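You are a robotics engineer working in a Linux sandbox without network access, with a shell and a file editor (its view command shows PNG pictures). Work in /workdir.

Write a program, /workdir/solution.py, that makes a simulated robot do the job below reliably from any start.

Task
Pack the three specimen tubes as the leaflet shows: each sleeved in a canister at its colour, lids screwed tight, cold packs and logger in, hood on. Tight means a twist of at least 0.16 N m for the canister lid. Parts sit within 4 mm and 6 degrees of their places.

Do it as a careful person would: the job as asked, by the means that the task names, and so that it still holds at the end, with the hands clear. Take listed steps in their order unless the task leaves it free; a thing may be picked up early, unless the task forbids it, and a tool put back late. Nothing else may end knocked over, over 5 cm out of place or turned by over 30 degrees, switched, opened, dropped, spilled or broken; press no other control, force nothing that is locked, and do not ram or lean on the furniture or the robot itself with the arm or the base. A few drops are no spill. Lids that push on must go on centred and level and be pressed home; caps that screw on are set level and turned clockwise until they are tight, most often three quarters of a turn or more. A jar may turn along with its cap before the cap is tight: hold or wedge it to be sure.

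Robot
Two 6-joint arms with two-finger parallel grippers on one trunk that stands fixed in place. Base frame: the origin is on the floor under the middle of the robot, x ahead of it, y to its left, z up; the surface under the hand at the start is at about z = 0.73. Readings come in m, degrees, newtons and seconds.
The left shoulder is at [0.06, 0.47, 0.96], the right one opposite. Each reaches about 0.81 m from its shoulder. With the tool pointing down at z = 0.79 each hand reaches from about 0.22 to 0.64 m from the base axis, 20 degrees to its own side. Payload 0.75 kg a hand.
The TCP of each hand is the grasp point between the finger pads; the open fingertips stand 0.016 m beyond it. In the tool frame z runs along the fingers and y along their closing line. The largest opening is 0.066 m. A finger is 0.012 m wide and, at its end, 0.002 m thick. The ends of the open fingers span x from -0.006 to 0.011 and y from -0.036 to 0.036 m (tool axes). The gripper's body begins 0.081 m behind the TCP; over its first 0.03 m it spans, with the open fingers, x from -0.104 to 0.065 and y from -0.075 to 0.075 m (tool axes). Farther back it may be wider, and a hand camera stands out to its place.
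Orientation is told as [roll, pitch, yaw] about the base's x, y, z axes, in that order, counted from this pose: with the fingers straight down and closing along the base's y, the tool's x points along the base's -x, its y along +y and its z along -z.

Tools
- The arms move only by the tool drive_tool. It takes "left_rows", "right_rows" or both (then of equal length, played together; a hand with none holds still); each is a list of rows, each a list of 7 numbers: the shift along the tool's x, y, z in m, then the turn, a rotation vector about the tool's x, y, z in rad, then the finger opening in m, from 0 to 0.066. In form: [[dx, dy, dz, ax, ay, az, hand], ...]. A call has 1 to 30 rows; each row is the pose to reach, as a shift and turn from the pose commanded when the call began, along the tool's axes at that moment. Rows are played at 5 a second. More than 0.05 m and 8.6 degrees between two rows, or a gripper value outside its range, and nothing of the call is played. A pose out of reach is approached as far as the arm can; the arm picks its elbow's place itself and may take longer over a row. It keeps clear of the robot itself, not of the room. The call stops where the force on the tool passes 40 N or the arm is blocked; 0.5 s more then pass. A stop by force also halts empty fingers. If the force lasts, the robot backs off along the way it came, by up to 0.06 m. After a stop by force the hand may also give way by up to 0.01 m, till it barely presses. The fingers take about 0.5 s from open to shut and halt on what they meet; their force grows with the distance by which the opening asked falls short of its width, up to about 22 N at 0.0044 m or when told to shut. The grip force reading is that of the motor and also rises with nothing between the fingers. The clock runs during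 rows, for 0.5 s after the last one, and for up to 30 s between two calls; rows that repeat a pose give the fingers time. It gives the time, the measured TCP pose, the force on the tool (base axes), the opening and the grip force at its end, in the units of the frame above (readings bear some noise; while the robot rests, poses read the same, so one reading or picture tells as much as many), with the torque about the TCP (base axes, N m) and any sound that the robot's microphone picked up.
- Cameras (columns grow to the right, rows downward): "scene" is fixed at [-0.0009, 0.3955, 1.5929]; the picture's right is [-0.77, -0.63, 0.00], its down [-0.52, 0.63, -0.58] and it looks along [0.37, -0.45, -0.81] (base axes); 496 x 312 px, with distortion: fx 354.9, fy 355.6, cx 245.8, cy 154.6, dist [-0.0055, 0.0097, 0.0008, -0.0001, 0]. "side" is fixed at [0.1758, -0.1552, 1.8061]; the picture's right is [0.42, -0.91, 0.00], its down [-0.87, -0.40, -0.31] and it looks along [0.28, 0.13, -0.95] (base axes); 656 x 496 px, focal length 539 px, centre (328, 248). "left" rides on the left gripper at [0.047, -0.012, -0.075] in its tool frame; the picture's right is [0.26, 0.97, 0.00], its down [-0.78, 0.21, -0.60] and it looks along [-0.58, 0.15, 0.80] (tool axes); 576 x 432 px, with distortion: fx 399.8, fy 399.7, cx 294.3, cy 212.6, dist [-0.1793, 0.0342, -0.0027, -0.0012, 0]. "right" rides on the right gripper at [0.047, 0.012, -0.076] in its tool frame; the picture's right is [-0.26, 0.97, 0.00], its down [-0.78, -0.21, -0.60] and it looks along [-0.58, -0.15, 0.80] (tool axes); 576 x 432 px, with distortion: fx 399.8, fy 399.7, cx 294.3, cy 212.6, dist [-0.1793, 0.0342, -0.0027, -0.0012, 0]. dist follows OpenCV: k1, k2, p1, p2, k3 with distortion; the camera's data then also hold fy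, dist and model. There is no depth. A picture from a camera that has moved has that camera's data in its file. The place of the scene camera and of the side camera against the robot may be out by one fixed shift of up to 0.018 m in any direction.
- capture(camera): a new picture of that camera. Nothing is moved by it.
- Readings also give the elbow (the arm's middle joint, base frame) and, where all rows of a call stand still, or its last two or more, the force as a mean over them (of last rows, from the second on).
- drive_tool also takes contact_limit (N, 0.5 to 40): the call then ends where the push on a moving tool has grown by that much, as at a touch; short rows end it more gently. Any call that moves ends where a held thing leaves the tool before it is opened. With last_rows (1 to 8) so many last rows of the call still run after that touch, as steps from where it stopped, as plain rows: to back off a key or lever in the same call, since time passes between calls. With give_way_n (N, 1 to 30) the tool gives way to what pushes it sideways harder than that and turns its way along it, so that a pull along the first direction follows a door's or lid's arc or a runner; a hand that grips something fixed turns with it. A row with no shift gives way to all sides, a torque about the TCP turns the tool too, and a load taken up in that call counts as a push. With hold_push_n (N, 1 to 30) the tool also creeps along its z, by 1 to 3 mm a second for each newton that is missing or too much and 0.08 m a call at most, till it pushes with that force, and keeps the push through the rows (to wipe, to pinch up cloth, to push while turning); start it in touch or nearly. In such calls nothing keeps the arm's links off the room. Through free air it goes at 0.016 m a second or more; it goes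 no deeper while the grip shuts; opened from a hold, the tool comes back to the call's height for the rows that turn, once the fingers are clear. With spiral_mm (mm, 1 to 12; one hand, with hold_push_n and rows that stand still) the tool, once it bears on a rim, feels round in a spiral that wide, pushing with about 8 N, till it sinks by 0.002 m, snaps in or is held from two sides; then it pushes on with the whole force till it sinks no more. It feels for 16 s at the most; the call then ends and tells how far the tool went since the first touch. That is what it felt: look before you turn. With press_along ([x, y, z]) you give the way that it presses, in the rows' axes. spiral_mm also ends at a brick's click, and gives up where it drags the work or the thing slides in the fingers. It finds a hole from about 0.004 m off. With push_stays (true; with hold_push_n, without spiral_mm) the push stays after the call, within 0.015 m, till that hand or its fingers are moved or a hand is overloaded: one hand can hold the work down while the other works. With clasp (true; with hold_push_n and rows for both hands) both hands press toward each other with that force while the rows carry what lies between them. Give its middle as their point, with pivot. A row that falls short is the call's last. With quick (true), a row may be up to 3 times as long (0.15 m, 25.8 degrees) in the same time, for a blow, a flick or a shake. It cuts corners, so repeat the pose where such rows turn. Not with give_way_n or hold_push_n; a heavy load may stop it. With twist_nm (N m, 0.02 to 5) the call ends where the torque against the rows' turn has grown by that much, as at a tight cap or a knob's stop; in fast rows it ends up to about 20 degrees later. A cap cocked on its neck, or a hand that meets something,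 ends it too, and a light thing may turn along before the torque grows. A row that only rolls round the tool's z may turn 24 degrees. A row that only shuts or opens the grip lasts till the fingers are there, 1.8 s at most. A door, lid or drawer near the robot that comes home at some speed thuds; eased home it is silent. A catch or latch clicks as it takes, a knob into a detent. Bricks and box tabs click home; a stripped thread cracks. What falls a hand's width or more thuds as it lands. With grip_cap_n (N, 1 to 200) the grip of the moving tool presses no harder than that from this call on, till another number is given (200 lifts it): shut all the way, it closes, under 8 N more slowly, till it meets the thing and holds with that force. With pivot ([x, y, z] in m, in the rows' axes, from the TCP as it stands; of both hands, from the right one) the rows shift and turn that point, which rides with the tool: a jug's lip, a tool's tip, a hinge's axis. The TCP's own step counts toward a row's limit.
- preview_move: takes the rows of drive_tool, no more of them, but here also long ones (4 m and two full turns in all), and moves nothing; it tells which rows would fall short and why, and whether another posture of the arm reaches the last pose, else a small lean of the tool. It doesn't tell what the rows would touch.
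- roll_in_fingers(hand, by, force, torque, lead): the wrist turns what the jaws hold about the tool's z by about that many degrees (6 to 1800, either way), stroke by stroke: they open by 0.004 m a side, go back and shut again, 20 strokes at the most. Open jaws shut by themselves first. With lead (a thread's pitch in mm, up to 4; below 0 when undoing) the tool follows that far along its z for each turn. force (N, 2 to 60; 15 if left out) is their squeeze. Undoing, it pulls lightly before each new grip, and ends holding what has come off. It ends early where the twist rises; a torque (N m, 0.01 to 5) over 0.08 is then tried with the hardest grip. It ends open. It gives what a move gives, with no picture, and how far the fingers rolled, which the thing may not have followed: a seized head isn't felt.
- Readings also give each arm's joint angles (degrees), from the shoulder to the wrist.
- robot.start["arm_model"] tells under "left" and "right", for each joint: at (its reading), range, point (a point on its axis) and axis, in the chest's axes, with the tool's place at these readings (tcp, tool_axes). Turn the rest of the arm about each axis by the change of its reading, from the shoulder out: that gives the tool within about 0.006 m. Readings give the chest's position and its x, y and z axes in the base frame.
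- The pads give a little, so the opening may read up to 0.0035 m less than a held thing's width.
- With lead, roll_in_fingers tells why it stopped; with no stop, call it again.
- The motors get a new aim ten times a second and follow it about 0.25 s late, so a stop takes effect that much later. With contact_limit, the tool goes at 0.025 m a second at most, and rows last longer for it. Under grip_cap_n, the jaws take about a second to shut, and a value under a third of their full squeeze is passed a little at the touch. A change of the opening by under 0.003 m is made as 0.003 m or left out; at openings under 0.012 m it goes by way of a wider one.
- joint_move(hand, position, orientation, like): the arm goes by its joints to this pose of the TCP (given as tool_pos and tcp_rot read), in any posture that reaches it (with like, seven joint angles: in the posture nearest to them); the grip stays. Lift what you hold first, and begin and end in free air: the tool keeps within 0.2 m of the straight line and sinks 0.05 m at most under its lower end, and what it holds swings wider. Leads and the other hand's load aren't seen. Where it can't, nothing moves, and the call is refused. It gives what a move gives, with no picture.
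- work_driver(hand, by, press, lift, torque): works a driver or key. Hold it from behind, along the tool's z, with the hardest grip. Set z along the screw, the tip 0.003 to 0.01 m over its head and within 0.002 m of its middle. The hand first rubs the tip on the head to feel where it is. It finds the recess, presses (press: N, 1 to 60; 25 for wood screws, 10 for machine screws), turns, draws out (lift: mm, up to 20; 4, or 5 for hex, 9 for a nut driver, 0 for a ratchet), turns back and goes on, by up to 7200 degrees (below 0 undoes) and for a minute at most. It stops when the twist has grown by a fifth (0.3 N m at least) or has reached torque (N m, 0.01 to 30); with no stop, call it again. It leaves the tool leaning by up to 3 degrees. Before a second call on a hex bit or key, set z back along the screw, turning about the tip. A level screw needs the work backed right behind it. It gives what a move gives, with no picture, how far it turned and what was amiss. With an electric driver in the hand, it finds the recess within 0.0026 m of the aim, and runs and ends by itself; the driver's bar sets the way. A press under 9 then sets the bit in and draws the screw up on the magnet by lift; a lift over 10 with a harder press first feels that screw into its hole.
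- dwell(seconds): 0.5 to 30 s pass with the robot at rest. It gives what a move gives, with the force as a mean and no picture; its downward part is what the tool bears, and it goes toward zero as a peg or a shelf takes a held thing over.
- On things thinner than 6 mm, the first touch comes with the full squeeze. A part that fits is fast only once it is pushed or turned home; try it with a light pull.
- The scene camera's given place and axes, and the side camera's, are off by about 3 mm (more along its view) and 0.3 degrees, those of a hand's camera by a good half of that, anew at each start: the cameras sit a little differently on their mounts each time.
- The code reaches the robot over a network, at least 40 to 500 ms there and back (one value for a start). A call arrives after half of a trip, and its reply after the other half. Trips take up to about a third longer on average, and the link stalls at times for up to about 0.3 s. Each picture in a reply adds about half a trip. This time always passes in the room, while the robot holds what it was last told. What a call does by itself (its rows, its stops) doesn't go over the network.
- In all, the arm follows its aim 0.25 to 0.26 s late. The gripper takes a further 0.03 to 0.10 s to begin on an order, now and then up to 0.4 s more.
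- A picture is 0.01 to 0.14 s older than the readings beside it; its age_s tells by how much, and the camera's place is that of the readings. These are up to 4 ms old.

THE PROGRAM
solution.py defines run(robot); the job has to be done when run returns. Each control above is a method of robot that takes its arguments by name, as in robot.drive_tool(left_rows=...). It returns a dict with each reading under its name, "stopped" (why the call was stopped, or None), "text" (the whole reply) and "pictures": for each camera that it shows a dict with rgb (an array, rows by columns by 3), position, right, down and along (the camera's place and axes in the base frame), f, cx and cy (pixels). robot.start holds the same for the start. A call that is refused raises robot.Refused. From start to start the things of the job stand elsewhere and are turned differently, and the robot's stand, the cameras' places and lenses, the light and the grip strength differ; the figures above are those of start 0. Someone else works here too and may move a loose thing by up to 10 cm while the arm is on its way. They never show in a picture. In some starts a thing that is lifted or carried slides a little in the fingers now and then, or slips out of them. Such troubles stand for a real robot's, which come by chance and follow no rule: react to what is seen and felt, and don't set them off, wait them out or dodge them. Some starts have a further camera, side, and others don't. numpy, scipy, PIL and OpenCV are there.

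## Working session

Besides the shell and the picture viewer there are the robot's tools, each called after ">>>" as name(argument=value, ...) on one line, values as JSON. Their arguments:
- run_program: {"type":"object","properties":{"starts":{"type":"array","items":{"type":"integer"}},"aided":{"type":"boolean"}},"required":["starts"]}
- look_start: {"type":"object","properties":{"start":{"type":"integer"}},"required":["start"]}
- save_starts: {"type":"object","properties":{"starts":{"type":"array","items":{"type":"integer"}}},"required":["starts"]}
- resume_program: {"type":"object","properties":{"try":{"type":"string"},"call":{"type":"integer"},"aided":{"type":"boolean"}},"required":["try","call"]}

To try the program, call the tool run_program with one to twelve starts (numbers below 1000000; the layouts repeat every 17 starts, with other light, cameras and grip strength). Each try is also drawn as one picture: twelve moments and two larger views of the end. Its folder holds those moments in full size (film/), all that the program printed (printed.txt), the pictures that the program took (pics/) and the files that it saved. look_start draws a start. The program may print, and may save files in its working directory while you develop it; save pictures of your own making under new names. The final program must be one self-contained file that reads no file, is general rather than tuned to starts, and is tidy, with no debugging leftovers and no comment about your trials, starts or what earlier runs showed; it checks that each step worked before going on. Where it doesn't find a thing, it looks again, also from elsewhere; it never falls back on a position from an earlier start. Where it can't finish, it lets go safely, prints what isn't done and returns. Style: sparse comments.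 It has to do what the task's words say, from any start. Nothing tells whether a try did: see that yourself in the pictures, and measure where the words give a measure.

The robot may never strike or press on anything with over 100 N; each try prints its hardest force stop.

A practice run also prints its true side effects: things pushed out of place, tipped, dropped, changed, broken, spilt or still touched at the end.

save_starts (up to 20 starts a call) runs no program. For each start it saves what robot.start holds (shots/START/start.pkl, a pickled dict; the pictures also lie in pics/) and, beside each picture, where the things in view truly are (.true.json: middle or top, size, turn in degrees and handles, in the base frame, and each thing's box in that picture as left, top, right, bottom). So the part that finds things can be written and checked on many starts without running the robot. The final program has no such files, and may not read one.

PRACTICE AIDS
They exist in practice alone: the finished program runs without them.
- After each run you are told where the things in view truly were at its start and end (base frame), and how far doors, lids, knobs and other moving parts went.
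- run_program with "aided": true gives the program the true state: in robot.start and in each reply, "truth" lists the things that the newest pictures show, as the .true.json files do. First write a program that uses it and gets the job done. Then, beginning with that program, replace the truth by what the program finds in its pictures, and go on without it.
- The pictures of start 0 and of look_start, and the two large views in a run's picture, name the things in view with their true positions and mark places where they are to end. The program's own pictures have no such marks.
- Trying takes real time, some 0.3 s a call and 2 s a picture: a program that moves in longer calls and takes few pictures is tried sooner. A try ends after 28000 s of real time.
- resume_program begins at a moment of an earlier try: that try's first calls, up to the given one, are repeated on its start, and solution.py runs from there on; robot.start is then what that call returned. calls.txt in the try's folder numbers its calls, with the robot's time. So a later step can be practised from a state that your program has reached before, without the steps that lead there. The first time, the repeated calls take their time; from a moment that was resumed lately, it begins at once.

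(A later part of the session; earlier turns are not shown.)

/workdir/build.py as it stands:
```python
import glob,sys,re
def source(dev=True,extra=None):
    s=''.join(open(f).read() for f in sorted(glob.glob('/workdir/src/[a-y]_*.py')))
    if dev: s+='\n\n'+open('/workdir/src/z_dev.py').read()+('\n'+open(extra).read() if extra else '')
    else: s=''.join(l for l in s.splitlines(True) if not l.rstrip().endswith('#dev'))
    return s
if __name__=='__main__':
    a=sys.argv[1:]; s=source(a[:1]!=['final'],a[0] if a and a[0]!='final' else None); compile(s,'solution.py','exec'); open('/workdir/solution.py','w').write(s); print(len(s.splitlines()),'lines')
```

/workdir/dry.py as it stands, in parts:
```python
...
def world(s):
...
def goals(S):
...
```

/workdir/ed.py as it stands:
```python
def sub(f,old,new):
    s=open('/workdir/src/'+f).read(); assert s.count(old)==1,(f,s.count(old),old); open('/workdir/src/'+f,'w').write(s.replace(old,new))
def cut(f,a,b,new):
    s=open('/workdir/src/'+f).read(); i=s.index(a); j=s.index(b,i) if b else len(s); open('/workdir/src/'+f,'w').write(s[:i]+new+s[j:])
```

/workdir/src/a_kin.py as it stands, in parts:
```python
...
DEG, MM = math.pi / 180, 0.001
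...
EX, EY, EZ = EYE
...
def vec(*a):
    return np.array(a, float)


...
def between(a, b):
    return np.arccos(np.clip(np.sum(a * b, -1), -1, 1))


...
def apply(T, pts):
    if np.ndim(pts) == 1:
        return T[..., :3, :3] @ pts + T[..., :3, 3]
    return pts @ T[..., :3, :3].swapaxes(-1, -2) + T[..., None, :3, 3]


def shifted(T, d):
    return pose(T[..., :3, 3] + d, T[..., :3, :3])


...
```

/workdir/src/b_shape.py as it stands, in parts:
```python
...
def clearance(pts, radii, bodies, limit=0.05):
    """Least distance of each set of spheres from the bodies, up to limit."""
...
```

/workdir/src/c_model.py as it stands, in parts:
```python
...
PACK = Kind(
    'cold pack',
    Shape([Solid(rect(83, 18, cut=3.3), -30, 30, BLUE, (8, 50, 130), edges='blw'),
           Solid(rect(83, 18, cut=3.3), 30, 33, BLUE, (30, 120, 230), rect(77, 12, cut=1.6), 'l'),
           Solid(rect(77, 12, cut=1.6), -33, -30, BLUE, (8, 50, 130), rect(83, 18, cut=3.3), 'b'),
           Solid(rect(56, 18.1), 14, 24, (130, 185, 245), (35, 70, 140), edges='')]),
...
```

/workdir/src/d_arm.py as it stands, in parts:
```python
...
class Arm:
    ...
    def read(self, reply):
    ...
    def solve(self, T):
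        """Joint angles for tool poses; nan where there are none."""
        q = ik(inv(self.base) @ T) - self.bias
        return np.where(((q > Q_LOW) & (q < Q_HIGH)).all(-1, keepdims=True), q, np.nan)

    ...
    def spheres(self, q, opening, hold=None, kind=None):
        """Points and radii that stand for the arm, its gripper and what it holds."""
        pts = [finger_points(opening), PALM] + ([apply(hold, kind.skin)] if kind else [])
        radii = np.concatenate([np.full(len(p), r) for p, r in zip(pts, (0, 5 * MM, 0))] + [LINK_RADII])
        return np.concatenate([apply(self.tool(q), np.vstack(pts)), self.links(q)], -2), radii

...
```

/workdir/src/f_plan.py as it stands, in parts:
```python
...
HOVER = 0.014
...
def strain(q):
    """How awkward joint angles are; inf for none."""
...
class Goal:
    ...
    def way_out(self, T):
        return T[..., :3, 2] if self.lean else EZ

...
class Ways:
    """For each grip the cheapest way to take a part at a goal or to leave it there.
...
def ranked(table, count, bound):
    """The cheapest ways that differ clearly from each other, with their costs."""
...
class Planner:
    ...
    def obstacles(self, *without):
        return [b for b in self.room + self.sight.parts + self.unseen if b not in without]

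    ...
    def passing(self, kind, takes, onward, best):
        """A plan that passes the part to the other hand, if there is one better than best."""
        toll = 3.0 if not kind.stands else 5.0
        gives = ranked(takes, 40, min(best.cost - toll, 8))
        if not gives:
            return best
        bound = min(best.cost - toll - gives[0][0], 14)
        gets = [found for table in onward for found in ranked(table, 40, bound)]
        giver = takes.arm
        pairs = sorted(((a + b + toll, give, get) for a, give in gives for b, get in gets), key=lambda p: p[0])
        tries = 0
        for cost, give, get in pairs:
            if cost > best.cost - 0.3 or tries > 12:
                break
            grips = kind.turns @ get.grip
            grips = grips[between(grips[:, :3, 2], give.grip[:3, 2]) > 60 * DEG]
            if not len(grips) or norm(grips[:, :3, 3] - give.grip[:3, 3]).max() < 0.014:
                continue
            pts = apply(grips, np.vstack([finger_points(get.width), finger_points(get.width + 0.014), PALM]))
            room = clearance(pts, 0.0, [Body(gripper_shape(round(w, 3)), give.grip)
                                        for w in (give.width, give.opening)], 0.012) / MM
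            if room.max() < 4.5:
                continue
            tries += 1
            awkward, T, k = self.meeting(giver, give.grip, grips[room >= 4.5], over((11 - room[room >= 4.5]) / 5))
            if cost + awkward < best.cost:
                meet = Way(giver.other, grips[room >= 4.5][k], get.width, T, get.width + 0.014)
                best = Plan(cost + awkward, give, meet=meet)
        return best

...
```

```bash
cd /workdir && export OMP_NUM_THREADS=1 && cat > t3.py <<'E'
import sys; s=int(sys.argv[1]); slot=int(sys.argv[2]); sys.argv=sys.argv[:1]
exec(open('dry.py').read())
S,A=world(s); P=Planner(S,A); P.unseen=[]; n=0
for kind,goal in goals(S):
    part=[p for p in S.parts if p.kind is kind and not p.placed][0]
    if kind is PACK:
        if n==slot: break
        n+=1
    part.T=goal.T; part.placed=True
print(goal.T[:3,3])
for a in A:
    W=Ways(a,kind,goal,P.obstacles(part)); print(a.name,'floor',np.sort(W.floor)[:5])
    for c,w in ranked(W,5,40):
        T=w.T@w.grip; q=a.solve(T)
        print(' ',round(c,1),'lean %.0f'%(between(w.T[:3,2],EZ)/DEG),'rise',round(w.rise/MM),'tilt %.0f'%(between(T[:3,2],-EZ)/DEG),'grip',apply(w.grip,vec(2,0,4))*0+apply(w.grip,vec(2,0,4)*MM)/MM,q/DEG,'strain %.1f %.1f'%(strain(q),strain(a.solve(shifted(T,(goal.depth+HOVER-w.rise)*goal.way_out(w.T))))),'room %.1f'%(clearance(*a.spheres(q,w.opening),P.obstacles(part))/MM))
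E
python t3.py 11 0; python t3.py 15 0; python t3.py 15 2; python t3.py 4 0
```

```text
[0.06 0.06 0.06]
left floor [10.32 10.37 10.4  10.44 10.48]
  14.3 lean 11 rise 23 tilt 57 grip [32.97  0.   19.36] [-27.72  67.39 -51.74 -59.75  52.38 -82.46] strain 3.2 0.4 room 1.3
  15.2 lean 9 rise 22 tilt 56 grip [32.97  0.   27.36] [-27.52  68.28 -55.01 -58.14  54.89 -86.6 ] strain 5.4 0.5 room 2.1
  17.7 lean 11 rise 23 tilt 64 grip [-33.35   0.    18.72] [-26.61  68.82 -51.01 -69.82  53.84 105.71] strain 6.5 0.7 room 1.6
right floor [9.06 9.12 9.25 9.26 9.34]
[0.06 0.06 0.06]
left floor [6.59 6.59 6.81 6.81 6.83]
  7.2 lean 5 rise 15 tilt 49 grip [32.53  0.   27.94] [-24.06  64.39 -50.11 -50.72  59.34 -91.04] strain 0.4 0.4 room 4.7
  7.4 lean 5 rise 15 tilt 49 grip [32.53  0.   19.94] [-24.03  65.42 -50.63 -50.96  59.04 -90.55] strain 0.8 0.4 room 5.2
  7.5 lean 5 rise 15 tilt 56 grip [-32.97   0.    27.36] [-22.81  64.74 -47.43 -60.43  58.97  96.86] strain 0.6 0.5 room 4.8
  8.0 lean 5 rise 15 tilt 56 grip [-32.97   0.    19.36] [-22.79  65.84 -48.08 -60.67  58.77  97.33] strain 1.2 0.5 room 5.3
  8.5 lean 5 rise 15 tilt 63 grip [33.35  0.   26.72] [-21.36  66.46 -45.82 -70.06  60.16 -74.91] strain 1.7 0.4 room 4.5
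right floor [inf inf inf inf inf]
[ 0.06 -0.06  0.06]
left floor [inf inf inf inf inf]
right floor [2.66 2.69 3.3  3.32 3.42]
  5.1 lean 0 rise 24 tilt 49 grip [-32.53   0.    27.94] [ 20.1   63.46 -50.7   50.58  66.56 -86.67] strain 0.4 0.4 room 3.4
  7.8 lean 0 rise 20 tilt 42 grip [-32.01   0.    20.46] [ 21.74  65.75 -56.49  41.86  68.64 -79.86] strain 1.8 2.0 room 2.5
  8.1 lean 0 rise 24 tilt 49 grip [-19.53   0.    27.94] [ 21.28  65.37 -54.55  49.86  66.91 -84.25] strain 1.1 1.0 room 2.3
[0.06 0.06 0.06]
left floor [1.67 1.78 1.8  1.83 1.89]
  2.1 lean 0 rise 0 tilt 56 grip [28.  0. 24.] [-29.06  64.28 -42.18 -63.16  54.31 -85.75] strain 0.4 0.5 room 4.8
  2.2 lean 0 rise 0 tilt 49 grip [-32.53   0.    27.94] [-30.18  63.27 -45.58 -52.    55.88  84.12] strain 0.3 0.3 room 4.6
  2.3 lean 0 rise 4 tilt 49 grip [-32.53   0.    19.94] [-30.18  63.69 -45.63 -52.2   55.66  84.47] strain 0.3 0.3 room 4.6
  2.4 lean 0 rise 0 tilt 42 grip [32.01  0.   20.46] [ -31.46   65.29  -51.13  -41.94   58.65 -104.41] strain 0.9 0.7 room 4.2
  2.4 lean 0 rise 0 tilt 42 grip [32.01  0.   28.46] [ -31.46   64.51  -51.15  -41.63   59.23 -105.02] strain 0.6 0.8 room 4.5
right floor [1.22 1.36 1.36 1.38 1.44]
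  8.9 lean 7 rise 19 tilt 56 grip [-32.97   0.    27.36] [ 26.65  64.8  -48.28  60.1   62.88 -84.  ] strain 0.5 0.4 room 3.0
  9.5 lean 7 rise 19 tilt 56 grip [-32.97   0.    19.36] [ 26.69  65.35 -47.81  60.56  62.34 -84.97] strain 0.7 0.4 room 2.0
  11.7 lean 0 rise 24 tilt 42 grip [-4.01  0.   28.46] [ 32.85  66.64 -60.6   38.74  63.95 -68.43] strain 5.0 5.8 room 2.0
```

```bash
cd /workdir && export OMP_NUM_THREADS=1 && python - <<'E'
from ed import *
sub('f_plan.py',"bound = min(best.cost - toll - gives[0][0], 14)","bound = min(best.cost - toll - gives[0][0], 22)")
E
python dry.py 11; sleep 200; cat b.txt | cut -c1-220
```

```text
11 64s can [3.8]L0>L0(-160,70)R7>R7+3; can [3.9]L0>L0(-160,70)R21>R21+8; can [3.4]L42>L42+8; sle [4.1]L7>L7(-160,70)R7>R7+16 14s; sle [3.8]L49>L49+16 3s; sle [2.6]L35>L35+11; gre [6.2]L56~R85>R27+4 29s; yel [2.8]L49>L49+7; red [1.7]L35>L35+7; lid [1.1]R35>R35; lid [3.0]L49>L49; lid [2.0]L42>L42; col [17.6]R7~L63>L56+22/10 3s; col [4.4]R21>R21+24 4s; col [6.7]R35>R35+24; col [2.9]R7>R7+24 4s; log [2.4]R7>R7+16; hoo [2.1]R42>R42
004_start1 11s ['canister'] ['yel0.5(m0.41)', 'log0.7y-3(m0.47)', 'lid2.9(m0.53)', 'can0.1(m0.49)'] false [(0.4, 'log'), (0.34, 'log')]
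004_start14 10s ['yellow tube', 'cold pack'] ['log0.2y-2(m0.66)'] false [(0.49, 'log'), (0.36, 'log')]
004_start15 10s ['sleeve', 'cold pack'] ['col2.2(m0.44)', 'log0.2(m0.44)'] false [(0.53, 'sle'), (0.44, 'log')]
004_start3 10s ['cold pack'] ['yel0.4(m0.44)', 'log1.2y-6(m0.40)', 'lid(m0.40)'] false [(0.46, 'log'), (0.33, 'log')]
004_start5 7s ['cold pack'] ['log2.5y-2(m0.45)'] false [(0.38, 'sle'), (0.35, 'col')]
004_start6 7s ['cold pack'] ['yel0.4(m0.41)', 'log0.5y-2(m0.43)', 'lid(m0.42)'] false [(0.5, 'log'), (0.39, 'sle')]
004_start8 9s [] ['yel0.2(m0.46)', 'log0.2(m0.45)'] false [(0.4, 'log'), (0.36, 'can')]
006_start2 16s [] [] false [(0.25, 'sle'), (0.25, 'red')]
006_start9 14s [] ['col1.3(m0.48)', 'col0.2(m0.45)', 'hoo2.4(m0.48)'] false [(0.35, 'can'), (0.33, 'log')]
```

```bash
cd /workdir && ls && wc -l src/*.py && cat src/b_shape.py
```

```text
G.json
a.txt
b.txt
build.py
cal1.pkl
cal1.py
cal2.py
cal3.py
cal4.py
cal5.py
case9.pkl
dev.py
dry.py
ed.py
ev.py
fake.py
fe.py
fz.py
geo0.py
hot.py
kin.pkl
lg.py
mont.py
n.sh
old_a_kin.py
old_b_shape.py
pics
probe.py
q.py
rp.py
runs
shots
solution.py
src
start0
sv.pkl
sv.py
sv2.py
sv3.py
t.py
t2.py
t3.py
tlib.py
tr.py
up.py
v
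x1.py
x2.py
x3.py
x4.py
z2.py
   189 src/a_kin.py
   310 src/b_shape.py
   179 src/c_model.py
   239 src/d_arm.py
   376 src/e_see.py
   454 src/f_plan.py
   569 src/g_job.py
    63 src/z_dev.py
  2379 total


# ---------------------------------------------------------------- shapes, built from convex solids (sizes in mm)

def rect(lx, ly, x=0.0, y=0.0, cut=0.0):
    a, b = lx / 2, ly / 2
    ring = [(a, -b), (a, b), (-a, b), (-a, -b)]
    if cut:
        ring = [(a, cut - b), (a, b - cut), (a - cut, b), (cut - a, b),
                (-a, b - cut), (-a, cut - b), (cut - a, -b), (a - cut, -b)]
    return np.array(ring) + (x, y)


def circle(d, x=0.0, y=0.0):
    t = np.arange(32) * math.pi / 16
    return np.c_[np.cos(t), np.sin(t)] * d / 2 * 1.003 + (x, y)


class Solid:
    """A convex frustum from the outline low at z0 to the outline high at z1."""

    def __init__(self, low, z0, z1, top, wall=None, high=None, edges='blw'):
        high = low if high is None else high
        n = len(low)
        self.low = np.c_[low, np.full(n, z0)] / 1000
        self.high = np.c_[high, np.full(n, z1)] / 1000
        self.round, self.edges = n > 16, edges
        side = unit(np.cross(np.roll(self.low, -1, 0) - self.low, self.high - self.low))
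        self.normals = np.vstack([side, EZ, -EZ])
        self.offsets = np.r_[np.sum(side * self.low, 1), z1 / 1000, -z0 / 1000]
        self.top = vec(*top)
        self.wall = self.top * 0.55 if wall is None else vec(*wall)
        self.corners = np.vstack([self.low, self.high])
        self.middle, self.half = (self.corners.max(0) + self.corners.min(0)) / 2, np.ptp(self.corners, axis=0) / 2

    def span(self, eye, dirs):
        """Where rays enter and leave, and through which faces."""
        slope = dirs @ self.normals.T
        slope[np.abs(slope) < 1e-9] = 1e-9
        t = (self.offsets - self.normals @ eye) / slope
        enter, leave = np.where(slope < 0, t, -9.0), np.where(slope > 0, t, 9.0)
        i, j, k = enter.argmax(1), leave.argmin(1), np.arange(len(t))
        return enter[k, i], leave[k, j], i, j

    def distance(self, pts):
        """Signed distance of points from the box or cylinder round the solid."""
        d = np.abs(pts - self.middle)
        if self.round:
            d = np.stack([norm(d[..., :2]) - self.half[0], d[..., 2] - self.half[2]], -1)
        else:
            d = d - self.half
        return norm(np.maximum(d, 0)) + np.minimum(d.max(-1), 0)

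    def lines(self, eye):
        """Edges as pairs of end points; b, l and w in edges stand for bottom, lid and wall."""
        out = [np.stack([ring, np.roll(ring, -1, 0)], 1)
               for ring, key in ((self.low, 'b'), (self.high, 'l')) if key in self.edges]
        if 'w' in self.edges and not self.round:
            out.append(np.stack([self.low, self.high], 1))
        elif 'w' in self.edges:
            a, b = self.low.mean(0), self.high.mean(0)
            ra, rb = norm(self.low[0] - a) / 1.003, norm(self.high[0] - b) / 1.003
            d = eye - a
            c = (ra + (rb - ra) * d[2] / (b[2] - a[2])) / max(math.hypot(d[0], d[1]), 1e-9)
            if abs(c) < 1:
                for sign in (1, -1):
                    e = rz(math.atan2(d[1], d[0]) + sign * math.acos(c))[:, 0]
                    out.append(np.array([[a + ra * e, b + rb * e]]))
        return out


class Shape:
    """Solids less holes."""

    def __init__(self, solids, holes=()):
        self.solids, self.holes = list(solids), list(holes)
        self.corners = np.vstack([s.corners for s in self.solids])
        self.lo, self.hi = self.corners.min(0), self.corners.max(0)
        self.middle = (self.lo + self.hi) / 2
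        self.radius = norm(self.corners - self.middle).max()
        self.round = any(s.round for s in self.solids)

    def trace(self, T, eye, dirs):
        """Distance (inf for a miss) and colour of what unit rays meet."""
        far, colour = np.full(len(dirs), np.inf), np.zeros((len(dirs), 3))
        eye, dirs = (eye - T[:3, 3]) @ T[:3, :3], dirs @ T[:3, :3]
        safe = np.where(np.abs(dirs) < 1e-9, 1e-9, dirs)
        a, b = (self.lo - eye) / safe, (self.hi - eye) / safe
        rays = np.flatnonzero(np.maximum(a, b).min(1) > np.maximum(np.minimum(a, b).max(1), 0))
        if not len(rays):
            return far, colour
        parts, n = self.solids + self.holes, len(self.solids)
        enter, leave, first, last = map(np.array, zip(*(s.span(eye, dirs[rays]) for s in parts)))
        t = np.vstack([enter[:n], leave[n:]])
        good = (enter < leave) & (t > 0.004)
        if self.holes:
            inside = (enter[None] < t[:, None] + 1e-6) & (t[:, None] + 1e-6 < leave[None])
            good &= inside[:, :n].any(1) & ~inside[:, n:].any(1)
        t = np.where(good, t, np.inf)
        best = t.argmin(0)
        far[rays] = t.min(0)
        for k in np.unique(best):
            m, s = best == k, parts[k]
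            up = (s.normals[first[k, m]] if k < n else -s.normals[last[k, m]]) @ T[2, :3]
            colour[rays[m]] = s.wall + np.clip(up, -0.3, 1)[:, None] * (s.top - s.wall)
        return far, colour

    def lines(self, T, eye):
        eye = (eye - T[:3, 3]) @ T[:3, :3]
        found = [g for s in self.solids + self.holes for g in s.lines(eye)]
        return apply(T, np.vstack(found)) if found else np.zeros((0, 2, 3))


class Body:
    """A shape at a pose; slop is how far its edges may lie from the model's, None for a mere occluder."""

    def __init__(self, shape, T=pose(), slop=None):
        self.shape, self.T, self.slop = shape, T, slop

    @property
    def at(self):
        return self.T[:3, 3]


def clearance(pts, radii, bodies, limit=0.05):
    """Least distance of each set of spheres from the bodies, up to limit."""
    least = np.full(pts.shape[:-1], limit)
    for body in bodies:
        local = (pts - body.T[:3, 3]) @ body.T[:3, :3]
        near = np.maximum(body.shape.lo - local, local - body.shape.hi).max(-1) - radii < limit
        if near.any():
            d = np.min([solid.distance(local[near]) for solid in body.shape.solids], 0)
            least[near] = np.minimum(least[near], d - np.broadcast_to(radii, near.shape)[near])
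    return least.min(-1)


def trace(bodies, eye, dirs):
    """Distance, colour and index of the nearest body along each ray (-1 for none)."""
    far, colour, who = np.full(len(dirs), np.inf), np.zeros((len(dirs), 3)), np.full(len(dirs), -1)
    for k, body in enumerate(bodies):
        to = apply(body.T, body.shape.middle) - eye
        rays = np.flatnonzero(to @ to - np.maximum(dirs @ to, 0) ** 2 < body.shape.radius ** 2)
        if len(rays):
            t, c = body.shape.trace(body.T, eye, dirs[rays])
            m = t < far[rays]
            far[rays[m]], colour[rays[m]], who[rays[m]] = t[m], c[m], k
    return far, colour, who


# ---------------------------------------------------------------- pictures

TONE_AXES = np.array([[1 / 3, 1 / 3, 1 / 3], [1.0, -1.0, 0.0], [0.5, 0.5, -1.0]])


def tone(rgb):
    """Log brightness and two log colour ratios."""
    return np.log(np.maximum(rgb, 0) + 20.0) @ TONE_AXES.T


class Picture:
    def __init__(self, data):
        self.rgb = np.ascontiguousarray(data['rgb'], np.uint8)
        self.h, self.w = self.rgb.shape[:2]
        self.f = vec(data['f'], data.get('fy', data['f']))
        self.c = vec(data['cx'], data['cy'])
        self.dist = np.asarray(data.get('dist', np.zeros(5)), float)
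        u, _, vt = np.linalg.svd(np.array([data['right'], data['down'], data['along']], float).T)
        self.read = pose(data['position'], u @ vt)
        self.T = self.read
        self.screens, self.mask = [], None

    def bend(self, xy):
        k1, k2, p1, p2, k3 = self.dist
        x, y = xy[..., 0], xy[..., 1]
        r = x * x + y * y
        g = 1 + r * (k1 + r * (k2 + r * k3))
        return np.stack([x * g + 2 * p1 * x * y + p2 * (r + 2 * x * x),
                         y * g + p1 * (r + 2 * y * y) + 2 * p2 * x * y], -1)

    def project(self, pts, T=None):
        """Pixels of points; far outside the picture for what lies beside or behind the camera."""
        T = self.T if T is None else T
        p = (pts - T[:3, 3]) @ T[:3, :3]
        xy = p[..., :2] / np.maximum(p[..., 2:], 1e-4)
        wild = (np.abs(xy).max(-1) > 1.25) | (p[..., 2] < 0.01)
        return np.where(wild[..., None], -999.0, self.bend(np.clip(xy, -2, 2)) * self.f + self.c)

    def rays(self, uv):
        want = (np.asarray(uv, float) - self.c) / self.f
        xy = want.copy()
        for _ in range(10):
            xy += want - self.bend(xy)
        d = np.c_[xy, np.ones(len(xy))]
        return unit(d) @ self.T[:3, :3].T

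    def within(self, uv, margin=2):
        u, v = uv[..., 0], uv[..., 1]
        return (u > margin) & (u < self.w - 1 - margin) & (v > margin) & (v < self.h - 1 - margin)

    def sample(self, uv, image=None):
        """Colours at pixels given as rows by columns by 2."""
        uv = uv.astype(np.float32)
        return cv2.remap(self.rgb if image is None else image, uv[..., 0], uv[..., 1],
                         cv2.INTER_LINEAR, borderMode=cv2.BORDER_REPLICATE).astype(np.float32)


FIRM = lambda s: 2 + 0 * s


class Outline:
    """Points on the edges of the chosen bodies that should show in a picture, with the colour step across each."""

    def __init__(self, pic, bodies, chosen, pitch=5.0):
        eye = pic.T[:3, 3]
        pts, along, owner = [], [], []
        for body in chosen:
            ends = body.shape.lines(body.T, eye)
            d = ends[:, 1] - ends[:, 0]
            mid = ends.mean(1) - eye
            seen = norm(np.cross(d, mid)) / np.maximum(norm(mid), 0.05) ** 2 * pic.f[0]
            total = np.r_[0, np.cumsum(seen / pitch)]
            at = np.arange(0.5, total[-1])
            i = np.searchsorted(total, at) - 1
            pts.append(ends[i, 0] + d[i] * ((at - total[i]) / (total[i + 1] - total[i]))[:, None])
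            along.append(unit(d[i]))
            owner.append(np.full(len(i), bodies.index(body)))
        self.pts, along, self.owner = map(np.concatenate, (pts, along, owner))
        self.uv = pic.project(self.pts)
        self.normal = unit((pic.project(self.pts + 1e-4 * along) - self.uv)[:, ::-1] * (-1, 1))
        self.keep(pic.within(self.uv, 4))
        n = len(self.pts)
        rays = pic.rays(np.vstack([self.uv + s * self.normal for s in (-0.7, 0.7, -2.0, 2.0)]))
        far, colour, who = trace(bodies, eye, rays)
        far, who, shade = far.reshape(4, n), who.reshape(4, n), tone(colour).reshape(4, n, 3)
        reach = norm(self.pts - eye)
        slack = 0.0015 + 3 * reach / pic.f[0]
        slop = np.array([b.slop for b in bodies] + [0.0], float)
        self.scale = pic.f[0] / reach
        self.blur = np.hypot(slop[self.owner] * self.scale, 0.6)
        self.step, mine = shade[1] - shade[0], who[:2] == self.owner
        self.firm = np.where(mine.all(0) | (slop[self.owner] != 0.35 * MM), 2, FIRM(np.abs(self.step[:, 0])))
        self.sides, self.inner = shade[2:].transpose(1, 0, 2), (who[2:] == self.owner).T
        slack = slack + mine * np.array([b.shape.round for b in bodies])[self.owner] * np.sqrt(0.05 / self.scale)
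        own = mine & (np.abs(far[:2] - reach) < slack)
        clean = norm(shade[3] - shade[2] - self.step) < 0.8 * norm(self.step)
        screened = np.isnan(slop[who]) & (far < reach)
        self.keep(own.any(0) & (far[:2] > reach - slack).all(0) & ~screened.any(0) & clean
                  & (norm(self.step) > 0.16))

    def __len__(self):
        return len(self.pts)

    def keep(self, mask):
        for name, value in vars(self).items():
            setattr(self, name, value[mask])

    def search(self, pic, reach):
        """For each point the offsets (px) of edges across it and how well each matches."""
        offsets = np.arange(-int(reach) - 2, int(reach) + 2.1, 0.5)
        line = self.uv[:, None] + offsets[None, :, None] * self.normal[:, None]
        tangent = self.normal[:, None, ::-1] * (1, -1)
        rgb = sum(pic.sample(line + s * tangent) for s in (-1.5, 0, 1.5)) / 3
        shade = tone(rgb)
        step = shade[:, 8:] - shade[:, :-8]
        size, want = norm(step), norm(self.step)[:, None]
        agree = np.einsum('nkc,nc->nk', step, self.step) / (size * want + 1e-9)
        other = self.step * (-1, 1, 1)
        flipped = np.einsum('nkc,nc->nk', step, other) / (size * want + 1e-9)
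        agree = np.maximum(agree, flipped - self.firm[:, None])
        match = np.clip(size / (0.1 + 0.3 * want), 0, 1) ** 2 * np.clip(0.4 + 0.6 * agree, 0.03, 1) ** 2
        root = np.sqrt(rgb + 4)
        slope = norm(root[:, 5:-1] - root[:, 1:-5])
        a, b, c = slope[:, :-2], slope[:, 1:-1], slope[:, 2:]
        match = np.where((b >= a) & (b > c) & pic.within(line[:, 4:-4]), match, 0)
        where = offsets[4:-4] + 0.25 * np.clip((c - a) / (2 * b - a - c + 1e-9), -1, 1)
        best = np.argsort(-match, axis=1)[:, :6]
        self.found, self.match = np.take_along_axis(where, best, 1), np.take_along_axis(match, best, 1)

    def pull(self, at, spread):
        """Offset from at to the edge that each point most likely belongs to, and the trust in it."""
        miss = self.found - at[:, None]
        like = self.match * np.exp(-0.5 * (miss / spread[:, None]) ** 2)
        total = like.sum(1) + 1e-12
        return (like * miss).sum(1) / total, like.max(1) / (total + 0.15)

    def rates(self, pic, centre):
        """Pixels along the normal for a nudge of the points about centre."""
        g = np.sum((pic.project(self.pts + 1e-5 * EYE[:, None]) - self.uv) * self.normal, 2).T / 1e-5
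        return np.c_[g, np.cross(self.pts - centre, g)]


def align(terms, prior, offset, doubt):
    """The nudge that lays outlines on their edges, the information in them and the support of each point.

    terms are (outline, rates, picture); the pose is offset from where prior (an information matrix) has it,
    and doubt (a covariance) is how far off it may be.
    """
    spreads = [np.sqrt(np.einsum('ni,ij,nj->n', J, doubt, J)) for _, J, _ in terms]
    for (outline, _, pic), spread in zip(terms, spreads):
        outline.search(pic, min(40, 4 + 2.5 * np.percentile(spread, 80)))
    d = np.zeros(6)
    for share in (1, 0.7, 0.5, 0.35, 0.25, 0.2):
        A, b = np.zeros((6, 6)), -prior @ (offset + d)
        for (outline, J, _), spread in zip(terms, spreads):
            width = np.hypot(share * spread, outline.blur)
            miss, trust = outline.pull(J @ d, 1.3 * width)
            w = trust / width ** 2 / 6
            A, b = A + J.T @ (J * w[:, None]), b + J.T @ (w * miss)
        d += np.linalg.solve(A + prior, b)
    return d, A, np.concatenate([o.pull(J @ d, 0.5 + o.blur)[1] for o, J, _ in terms])
```

```bash
cd /workdir && cat src/a_kin.py src/c_model.py
```

```text
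"""Packs three specimen tubes into the shipper, in the order of the leaflet.

The world frame has its origin on the table under the middle of the tray. Lengths are in m, except in the shapes.
"""
import functools
import itertools
import math

import cv2
import numpy as np
from scipy.spatial.transform import Rotation

DEG, MM = math.pi / 180, 0.001
EYE = np.eye(3)
EX, EY, EZ = EYE


class Setback(Exception):
    """A step did not work and may be tried again."""


# ---------------------------------------------------------------- geometry

def vec(*a):
    return np.array(a, float)


def norm(v):
    return np.sqrt(np.sum(np.square(v), -1))


def unit(v):
    return v / np.maximum(norm(v), 1e-12)[..., None]


def spin(axis, angle):
    R = np.zeros(np.shape(angle) + (3, 3))
    i, j = (axis + 1) % 3, (axis + 2) % 3
    R[..., axis, axis] = 1
    R[..., i, i] = R[..., j, j] = np.cos(angle)
    R[..., j, i], R[..., i, j] = np.sin(angle), -np.sin(angle)
    return R


def rx(angle):
    return spin(0, angle)


def ry(angle):
    return spin(1, angle)


def rz(angle):
    return spin(2, angle)


def rot(v):
    return cv2.Rodrigues(np.asarray(v, float))[0]


def rotvec(R):
    return Rotation.from_matrix(R).as_rotvec()


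def between(a, b):
    return np.arccos(np.clip(np.sum(a * b, -1), -1, 1))


def pose(p=(0, 0, 0), R=EYE):
    T = np.zeros(np.broadcast_shapes(np.shape(p)[:-1], np.shape(R)[:-2]) + (4, 4))
    T[..., :3, :3], T[..., :3, 3], T[..., 3, 3] = R, p, 1
    return T


def inv(T):
    R = T[..., :3, :3].swapaxes(-1, -2)
    return pose(-(R @ T[..., :3, 3:])[..., 0], R)


def apply(T, pts):
    if np.ndim(pts) == 1:
        return T[..., :3, :3] @ pts + T[..., :3, 3]
    return pts @ T[..., :3, :3].swapaxes(-1, -2) + T[..., None, :3, 3]


def shifted(T, d):
    return pose(T[..., :3, 3] + d, T[..., :3, :3])


def backed(T, distance):
    return shifted(T, -distance * T[..., :3, 2])


def nudged(T, d):
    """T shifted by d[:3] and turned by d[3:] about its own origin, in world axes."""
    return pose(T[:3, 3] + d[:3], rot(d[3:]) @ T[:3, :3])


def gap(A, B):
    """The nudge that takes B to A."""
    return np.r_[A[:3, 3] - B[:3, 3], rotvec(A[:3, :3] @ B[:3, :3].T)]


def turned(T, centre, R):
    return pose(centre - R @ centre, R) @ T


def levelled(T, axis):
    """T turned the shortest way until its given axis points up."""
    up = T[:3, :3] @ axis
    return nudged(T, np.r_[0, 0, 0, unit(np.cross(up, EZ)) * between(up, EZ)])


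def grid(*axes):
    return np.stack(np.meshgrid(*axes, indexing='ij'), -1).reshape(-1, len(axes))


# ---------------------------------------------------------------- arm kinematics, in the shoulder's frame

DOWN = np.diag([-1.0, 1, -1])
FLANGE = np.array([[0.0, 0, 1], [0, 1, 0], [-1, 0, 0]])
UPPER, FORE, TOOL = vec(0.06, 0, 0.3), 0.3, 0.1998
UPPER_LEN, UPPER_LEAN = norm(UPPER), math.atan2(0.06, 0.3)
Q_LOW = vec(-110, -75, -67, -165, 6, -165) * DEG
Q_HIGH = vec(110, 69.3, 80, 165, 118, 165) * DEG
Q_RESERVE = vec(8, 5, 14, 12, 8, 12) * DEG


def from_rpy(rpy):
    r, p, y = np.asarray(rpy) * DEG
    return rz(y) @ ry(p) @ rx(r) @ DOWN


def to_rpy(R):
    return Rotation.from_matrix(R @ DOWN).as_euler('xyz', degrees=True)


def chain(q):
    """Tool pose, a point on each joint's axis, and these axes."""
    R1 = rz(q[..., 0])
    R2 = R1 @ ry(q[..., 1])
    R3 = R2 @ ry(q[..., 2])
    R4 = R3 @ rx(q[..., 3])
    R5 = R4 @ ry(q[..., 4])
    R = R5 @ rx(q[..., 5]) @ FLANGE
    elbow = R2 @ UPPER
    wrist = elbow + FORE * R3[..., 0]
    points = np.stack([0 * elbow, 0 * elbow, elbow, wrist, wrist, wrist], -2)
    axes = np.stack([R1[..., 2], R1[..., 1], R1[..., 1], R3[..., 0], R4[..., 1], R5[..., 0]], -2)
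    return pose(wrist + TOOL * R[..., 2], R), points, axes


def fk(q):
    return chain(q)[0]


def twists(axes, points, at):
    """How a pose at the point at is nudged by turns about these axes."""
    return np.vstack([np.cross(axes, at - points).T, axes.T])


def ik(T):
    """Joint angles with the elbow up; nan out of reach."""
    w = T[..., :3, 3] - TOOL * T[..., :3, 2]
    d = norm(w)
    with np.errstate(invalid='ignore'):
        lift = np.arccos((UPPER_LEN ** 2 + d * d - FORE ** 2) / (2 * UPPER_LEN * d))
        bend = np.arccos((d * d - UPPER_LEN ** 2 - FORE ** 2) / (2 * UPPER_LEN * FORE))
    q1 = np.arctan2(w[..., 1], w[..., 0])
    q2 = np.arctan2(norm(w[..., :2]), w[..., 2]) - lift - UPPER_LEAN
    q3 = bend + UPPER_LEAN - math.pi / 2
    M = ry(-q2 - q3) @ rz(-q1) @ T[..., :3, :3] @ FLANGE.T
    return np.stack([q1, q2, q3, np.arctan2(M[..., 1, 0], -M[..., 2, 0]), np.arccos(np.clip(M[..., 0, 0], -1, 1)),
                     np.arctan2(M[..., 0, 1], M[..., 0, 2])], -1)


def weight_torques(q, load):
    """Torque of the arm's own weight and of a load (kg) on each joint."""
    T, points, axes = chain(q)
    elbow, wrist = points[..., 2, :], points[..., 3, :]
    masses = ((0.8, 0.7 * elbow, 2), (0.75, 0.45 * elbow + 0.55 * wrist, 3), (0.1, wrist + 0.04 * T[..., :3, 2], 5),
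              (0.65, apply(T, vec(-0.025, 0, -0.1)), 6), (load, T[..., :3, 3], 6))
    return sum(np.sum(axes * np.cross(at[..., None, :] - points, -9.81 * mass * EZ), -1) * (np.arange(6) < joints)
               for mass, at, joints in masses)


def leaning(heading, tilt, roll=0.0):
    """Tool axes with the fingers pointing toward heading, tilt off the vertical."""
    return rz(heading) @ ry(-tilt) @ DOWN @ rz(roll)


# ---------------------------------------------------------------- the bench, its parts and the gripper

MAT_TOP, RACK_FLOOR, TRAY_FLOOR, LEDGE, TRAY_TOP = 8, 12, 24, 44, 59
MAT_X, MAT_Y = (-195, 138.6), (-426, 430)
TABLE_FRONT, TABLE_LEFT = -255, 500
POCKETS = [(0, 78), (0, 0), (0, -78)]
SLOTS = [(57, 63), (57, -63), (-57, 63), (-57, -63)]
LOGGER_SLOT, LABEL_X = (-57, 0), -35
TUBE_HOLES = [(105, 210), (105, 290), (105, 370)]
RACK_SLOTS = [(x, y) for x in (-153, -97) for y in (-227, -343)]
STAND = (-155, -60)
COLOURS = {'red': (240, 35, 40), 'yellow': (250, 220, 55), 'green': (22, 190, 65)}
WHITE, SLATE, GREY = (235, 228, 222), (40, 45, 62), (130, 128, 130)


def tray_shape(labels):
    holes = []
    for lx, ly, (x, y) in ([(47.1, 47.1, p) for p in POCKETS] + [(19.5, 84.4, p) for p in SLOTS]
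                           + [(17.3, 27.4, LOGGER_SLOT)]):
        holes += [Solid(rect(lx, ly, x, y), TRAY_FLOOR, TRAY_TOP - 1.99, (125, 122, 125), (35, 38, 48), edges='lb'),
                  Solid(rect(lx, ly, x, y), TRAY_TOP - 2, TRAY_TOP + 0.01, WHITE, GREY, rect(lx + 4, ly + 4, x, y), '')]
    return Shape([Solid(rect(186, 260.2), MAT_TOP, LEDGE, WHITE, (55, 65, 75), edges='lw'),
                  Solid(rect(152.2, 226.5), LEDGE - 0.1, TRAY_TOP - 2, WHITE, (60, 62, 70), edges='lb'),
                  Solid(rect(152.2, 226.5), TRAY_TOP - 2, TRAY_TOP, WHITE, GREY, rect(148.2, 222.5), '')]
                 + [Solid(rect(11.3, 33.4, LABEL_X, y), TRAY_TOP - 1, TRAY_TOP + 0.1, COLOURS[name], edges='l')
                    for name, (_, y) in zip(labels, POCKETS)], holes)


def slab(xs, ys, z0, z1, top, wall=None, edges='l'):
    return Shape([Solid(rect(np.ptp(xs), np.ptp(ys), np.mean(xs), np.mean(ys)), z0, z1, top, wall, edges=edges)])


def rack(lx, ly, x, y, top):
    return Body(Shape([Solid(rect(lx, ly, x, y), MAT_TOP, top, SLATE, (18, 20, 28))]), slop=0.8 * MM)


MAT = Body(slab(MAT_X, MAT_Y, 0, MAT_TOP, (110, 150, 130), (110, 150, 130)), slop=2 * MM)
TABLE = Body(slab((TABLE_FRONT, 700), (-1500, TABLE_LEFT), -30, 0, (190, 182, 182)), slop=4 * MM)
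RACKS = [rack(33.5, 199, 105.4, 290.5, 36.7), rack(92, 220, -125, -285.3, 22.8), rack(35.5, 47.4, *STAND, 23.2)]
PLATFORM = slab((-400, 185), (-700, 700), 600, 843, SLATE)
LEAFLET = Body(slab((0, 40), (-300, 300), 0, 340, WHITE), pose((0.15, 0, 0), ry(22 * DEG)))


class Kind:
    """A sort of part: its shape, its turns about z that look alike, the axes that may point up and its grips."""

    def __init__(self, name, shape, turns, ups, grips, mass, stands=False):
        self.name, self.shape, self.mass, self.stands = name, shape, mass, stands
        self.detour = 2.5
        self.round = turns > 4
        self.turns = pose(R=rz(np.arange(turns) * 2 * math.pi / turns))
        self.ups, self.half = ups, shape.hi[2]
        self.grips, self.widths, self.costs = map(np.array, zip(*grips))
        fine = clearance(apply(self.grips, PALM), 0.0, [Body(shape)]) > 3 * MM
        self.grips, self.widths, self.costs = self.grips[fine], self.widths[fine], self.costs[fine]
        rings = [(s.low, s.high) for s in shape.solids]
        self.skin = np.vstack([(a + t * (b - a))[::4 if len(a) > 16 else 1] for a, b in rings for t in (0, 0.5, 1)])
        if not self.round:
            self.skin = np.vstack([self.skin] + [box_points(s.middle - s.half, s.middle + s.half, 0.03)
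                                                 for s in shape.solids[:1]])

    def height(self, T):
        """How far the origin lies above the lowest point."""
        return -(self.shape.corners @ T[2, :3]).min()


def box_points(lo, hi, step):
    pts = grid(*(np.linspace(a, b, int((b - a) / step) + 2) for a, b in zip(lo, hi)))
    return pts[(np.isclose(pts, lo) | np.isclose(pts, hi)).any(1)]


def grips(frame, width, points, leans=range(-105, 106, 7), shorts=(0, 5, 9), cost=0.0):
    """Tool poses that close along the y of frame on points (x, y, z, cost), leaning off its z."""
    return [(pose(vec(*p[:3]) * MM, frame @ ry(lean * DEG) @ DOWN) @ pose(vec(-2, 0, -4 - short) * MM),
             width * MM, cost + p[3] + 0.02 * short ** 2) for p in points for lean in leans for short in shorts]


def on_axis(*heights):
    return [(0, 0, z, cost) for z, cost in heights]


FINGER_Z = vec(16, 12, 7, 1, -6, -14, -22, -31, -40, -50, -60, -70)
FINGER = np.vstack([np.c_[np.interp(FINGER_Z, (-60, 16), x), np.interp(FINGER_Z, (-70, 16), y), FINGER_Z]
                    for x in ((-35, -6), (-5, 2.5), (25, 11)) for y in ((0, 0), (42, 3))]) * MM
FINGERTIP = vec(2.5, 0, 16) * MM
BLOCKS = [((-38, -75, -115), (20, 75, -73)), ((-104, -22, -125), (-38, 22, -77)), ((20, -28, -105), (62, 28, -75))]
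PALM = np.vstack([box_points(vec(*lo) * MM, vec(*hi) * MM, 0.024) for lo, hi in BLOCKS])
PALM = PALM[PALM[:, 2] > -0.106]


def finger_points(opening):
    half = FINGER + (0, opening / 2, 0)
    return np.vstack([half, half * (1, -1, 1)])


@functools.lru_cache(100)
def gripper_shape(opening, grow=0.0):
    """Fingers in slices, and the blocks behind them."""
    def cut(z, side):
        x = [np.interp(z, (-60, 16), ends) for ends in ((-35 - grow, -6 - grow), (25 + grow, 11 + grow))]
        y = np.interp(z, (-70, 16), (42, 3))
        return rect(x[1] - x[0], y + grow, np.mean(x), side * (opening / MM + y + grow) / 2)
    levels = (-70, 16 + grow) if grow else (-70, -50, -34, -20, -8, 4, 16)
    fingers = [Solid(cut(a, side), a, b, SLATE, high=cut(b, side))
               for a, b in zip(levels, levels[1:]) for side in (1, -1)]
    blocks = [slab((lo[0], hi[0]), (lo[1], hi[1]), lo[2], hi[2], SLATE).solids[0] for lo, hi in BLOCKS]
    return Shape(fingers + blocks + [Solid(rect(70, 70), -230, -110, SLATE)])


IVORY, FOAM, ORANGE, BLUE = (225, 215, 200), (165, 168, 185), (250, 120, 50), (45, 140, 245)
CHARCOAL, INK = (45, 48, 62), (12, 16, 27)
CANISTER = Kind(
    'canister',
    Shape([Solid(rect(46, 46, cut=3.4), -33, 18.6, IVORY, (120, 125, 115)),
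           Solid(circle(44), 18, 33, IVORY, (150, 150, 140), edges='lw')],
          [Solid(circle(37.1), -30, 33.1, (100, 100, 100), (55, 57, 62), edges='l')]),
    4, (EZ, EY, -EZ), grips(EYE, 46, on_axis((16, 0.3), (11, 0), (0, 0), (-12, 0.2))), 0.04, True)
SLEEVE = Kind(
    'sleeve',
    Shape([Solid(circle(35.3), -36, 38, FOAM, (65, 75, 90), edges='lw'),
           Solid(circle(32), -38, -36, FOAM, (65, 75, 90), circle(35.3), 'b')],
          [Solid(circle(18), -35, 38.1, (15, 15, 22), (15, 15, 22), edges='l')]),
    24, (EZ, EY, -EZ), grips(EYE, 35.3, on_axis((33, 0.6), (28, 0.2), (20, 0), (5, 0), (-12, 0.2))), 0.01, True)
TUBES = {name: Kind(
    name + ' tube',
    Shape([Solid(circle(16.5), -42, -13, (150, 135, 95), (115, 105, 80), edges='w'),
           Solid(circle(13), -44, -42, (150, 135, 95), (115, 105, 80), circle(16.5), 'b'),
           Solid(circle(16.5), -13, 30, (170, 170, 175), (135, 140, 155), edges='w'),
           Solid(circle(17.1), 29, 44, colour, vec(*colour) * 0.6)]),
    24, (EZ, EY), grips(EYE, 17, on_axis((38, 0.2), (33, 0), (20, 0), (0, 0), (-20, 0.2))), 0.015)
    for name, colour in COLOURS.items()}
LID = Kind(
    'lid',
    Shape([Solid(circle(51.7), -25, 25, ORANGE, (160, 55, 15))],
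          [Solid(circle(45), -25.1, 22, (110, 40, 12), (70, 22, 8), edges='b')]),
    24, (EZ, EY, -EZ), grips(EYE, 52, on_axis((17, 0.3), (10, 0), (0, 0), (-10, 0.2))), 0.03, True)
PACK = Kind(
    'cold pack',
    Shape([Solid(rect(83, 18, cut=3.3), -30, 30, BLUE, (8, 50, 130), edges='blw'),
           Solid(rect(83, 18, cut=3.3), 30, 33, BLUE, (30, 120, 230), rect(77, 12, cut=1.6), 'l'),
           Solid(rect(77, 12, cut=1.6), -33, -30, BLUE, (8, 50, 130), rect(83, 18, cut=3.3), 'b'),
           Solid(rect(56, 18.1), 14, 24, (130, 185, 245), (35, 70, 140), edges='')]),
    2, (EZ, EY, EX, -EZ),
    grips(EYE, 18, [(x, 0, z, (x / 30) ** 2 + c) for x in (0, -15, 15, -28, 28) for z, c in ((24, 0.3), (16, 0))],
          range(-91, 92, 7), (0, 6))
    + [grip for a in (90, -90) for grip in grips(rx(a * DEG), 66, [(0, 0, 0, 0)], (-14, -7, 0, 7, 14), (11,), -1.5)],
    0.08)
LOGGER = Kind(
    'logger',
    Shape([Solid(rect(26, 16, cut=2), -32, 32, CHARCOAL, INK),
           Solid(rect(26, 16, cut=2), 32, 34, CHARCOAL, INK, rect(22, 12, cut=0.9), ''),
           Solid(rect(22, 12, cut=0.9), -34, -32, CHARCOAL, INK, rect(26, 16, cut=2), 'b'),
           Solid(rect(20, 0.1, 0, -8), 17, 29, (150, 175, 160), (55, 80, 85)),
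           Solid(rect(7, 1, 0, -8), 6.5, 13.5, (30, 160, 70), (12, 70, 40), edges='')]),
    1, (EZ, EY, -EY, EX, -EX),
    [grip for k in range(4) for grip in grips(rz(k * 90 * DEG), 26 if k % 2 else 16,
                                              on_axis((29, 0.4), (24, 0.1), (10, 0), (-10, 0.2)))], 0.03)
HOOD = Kind(
    'hood',
    Shape([Solid(rect(260, 186, cut=2), -63, 36.1, (245, 240, 235), (65, 75, 85)),
           Solid(rect(80, 16, cut=2), 36, 63, (35, 85, 240), (5, 20, 110))]),
    1, (EZ,),
    [grip for k in (0, 2) for grip in grips(rz(k * 90 * DEG), 16, [(x, 0, 54, (x / 10) ** 2) for x in (0, -8, 8)],
                                            range(-63, 64, 3), (0, 3))], 0.25)


HOMES = {PACK: RACK_SLOTS, LOGGER: [STAND], **{kind: TUBE_HOLES for kind in TUBES.values()}}
ACROSS = rz(-90 * DEG)


class Part(Body):
    """goal is where it is meant to go, and placed whether it sits there."""

    def __init__(self, kind, T):
        super().__init__(kind.shape, T, 0.35 * MM)
        self.kind = kind
        self.holder, self.goal, self.placed = None, None, False
```

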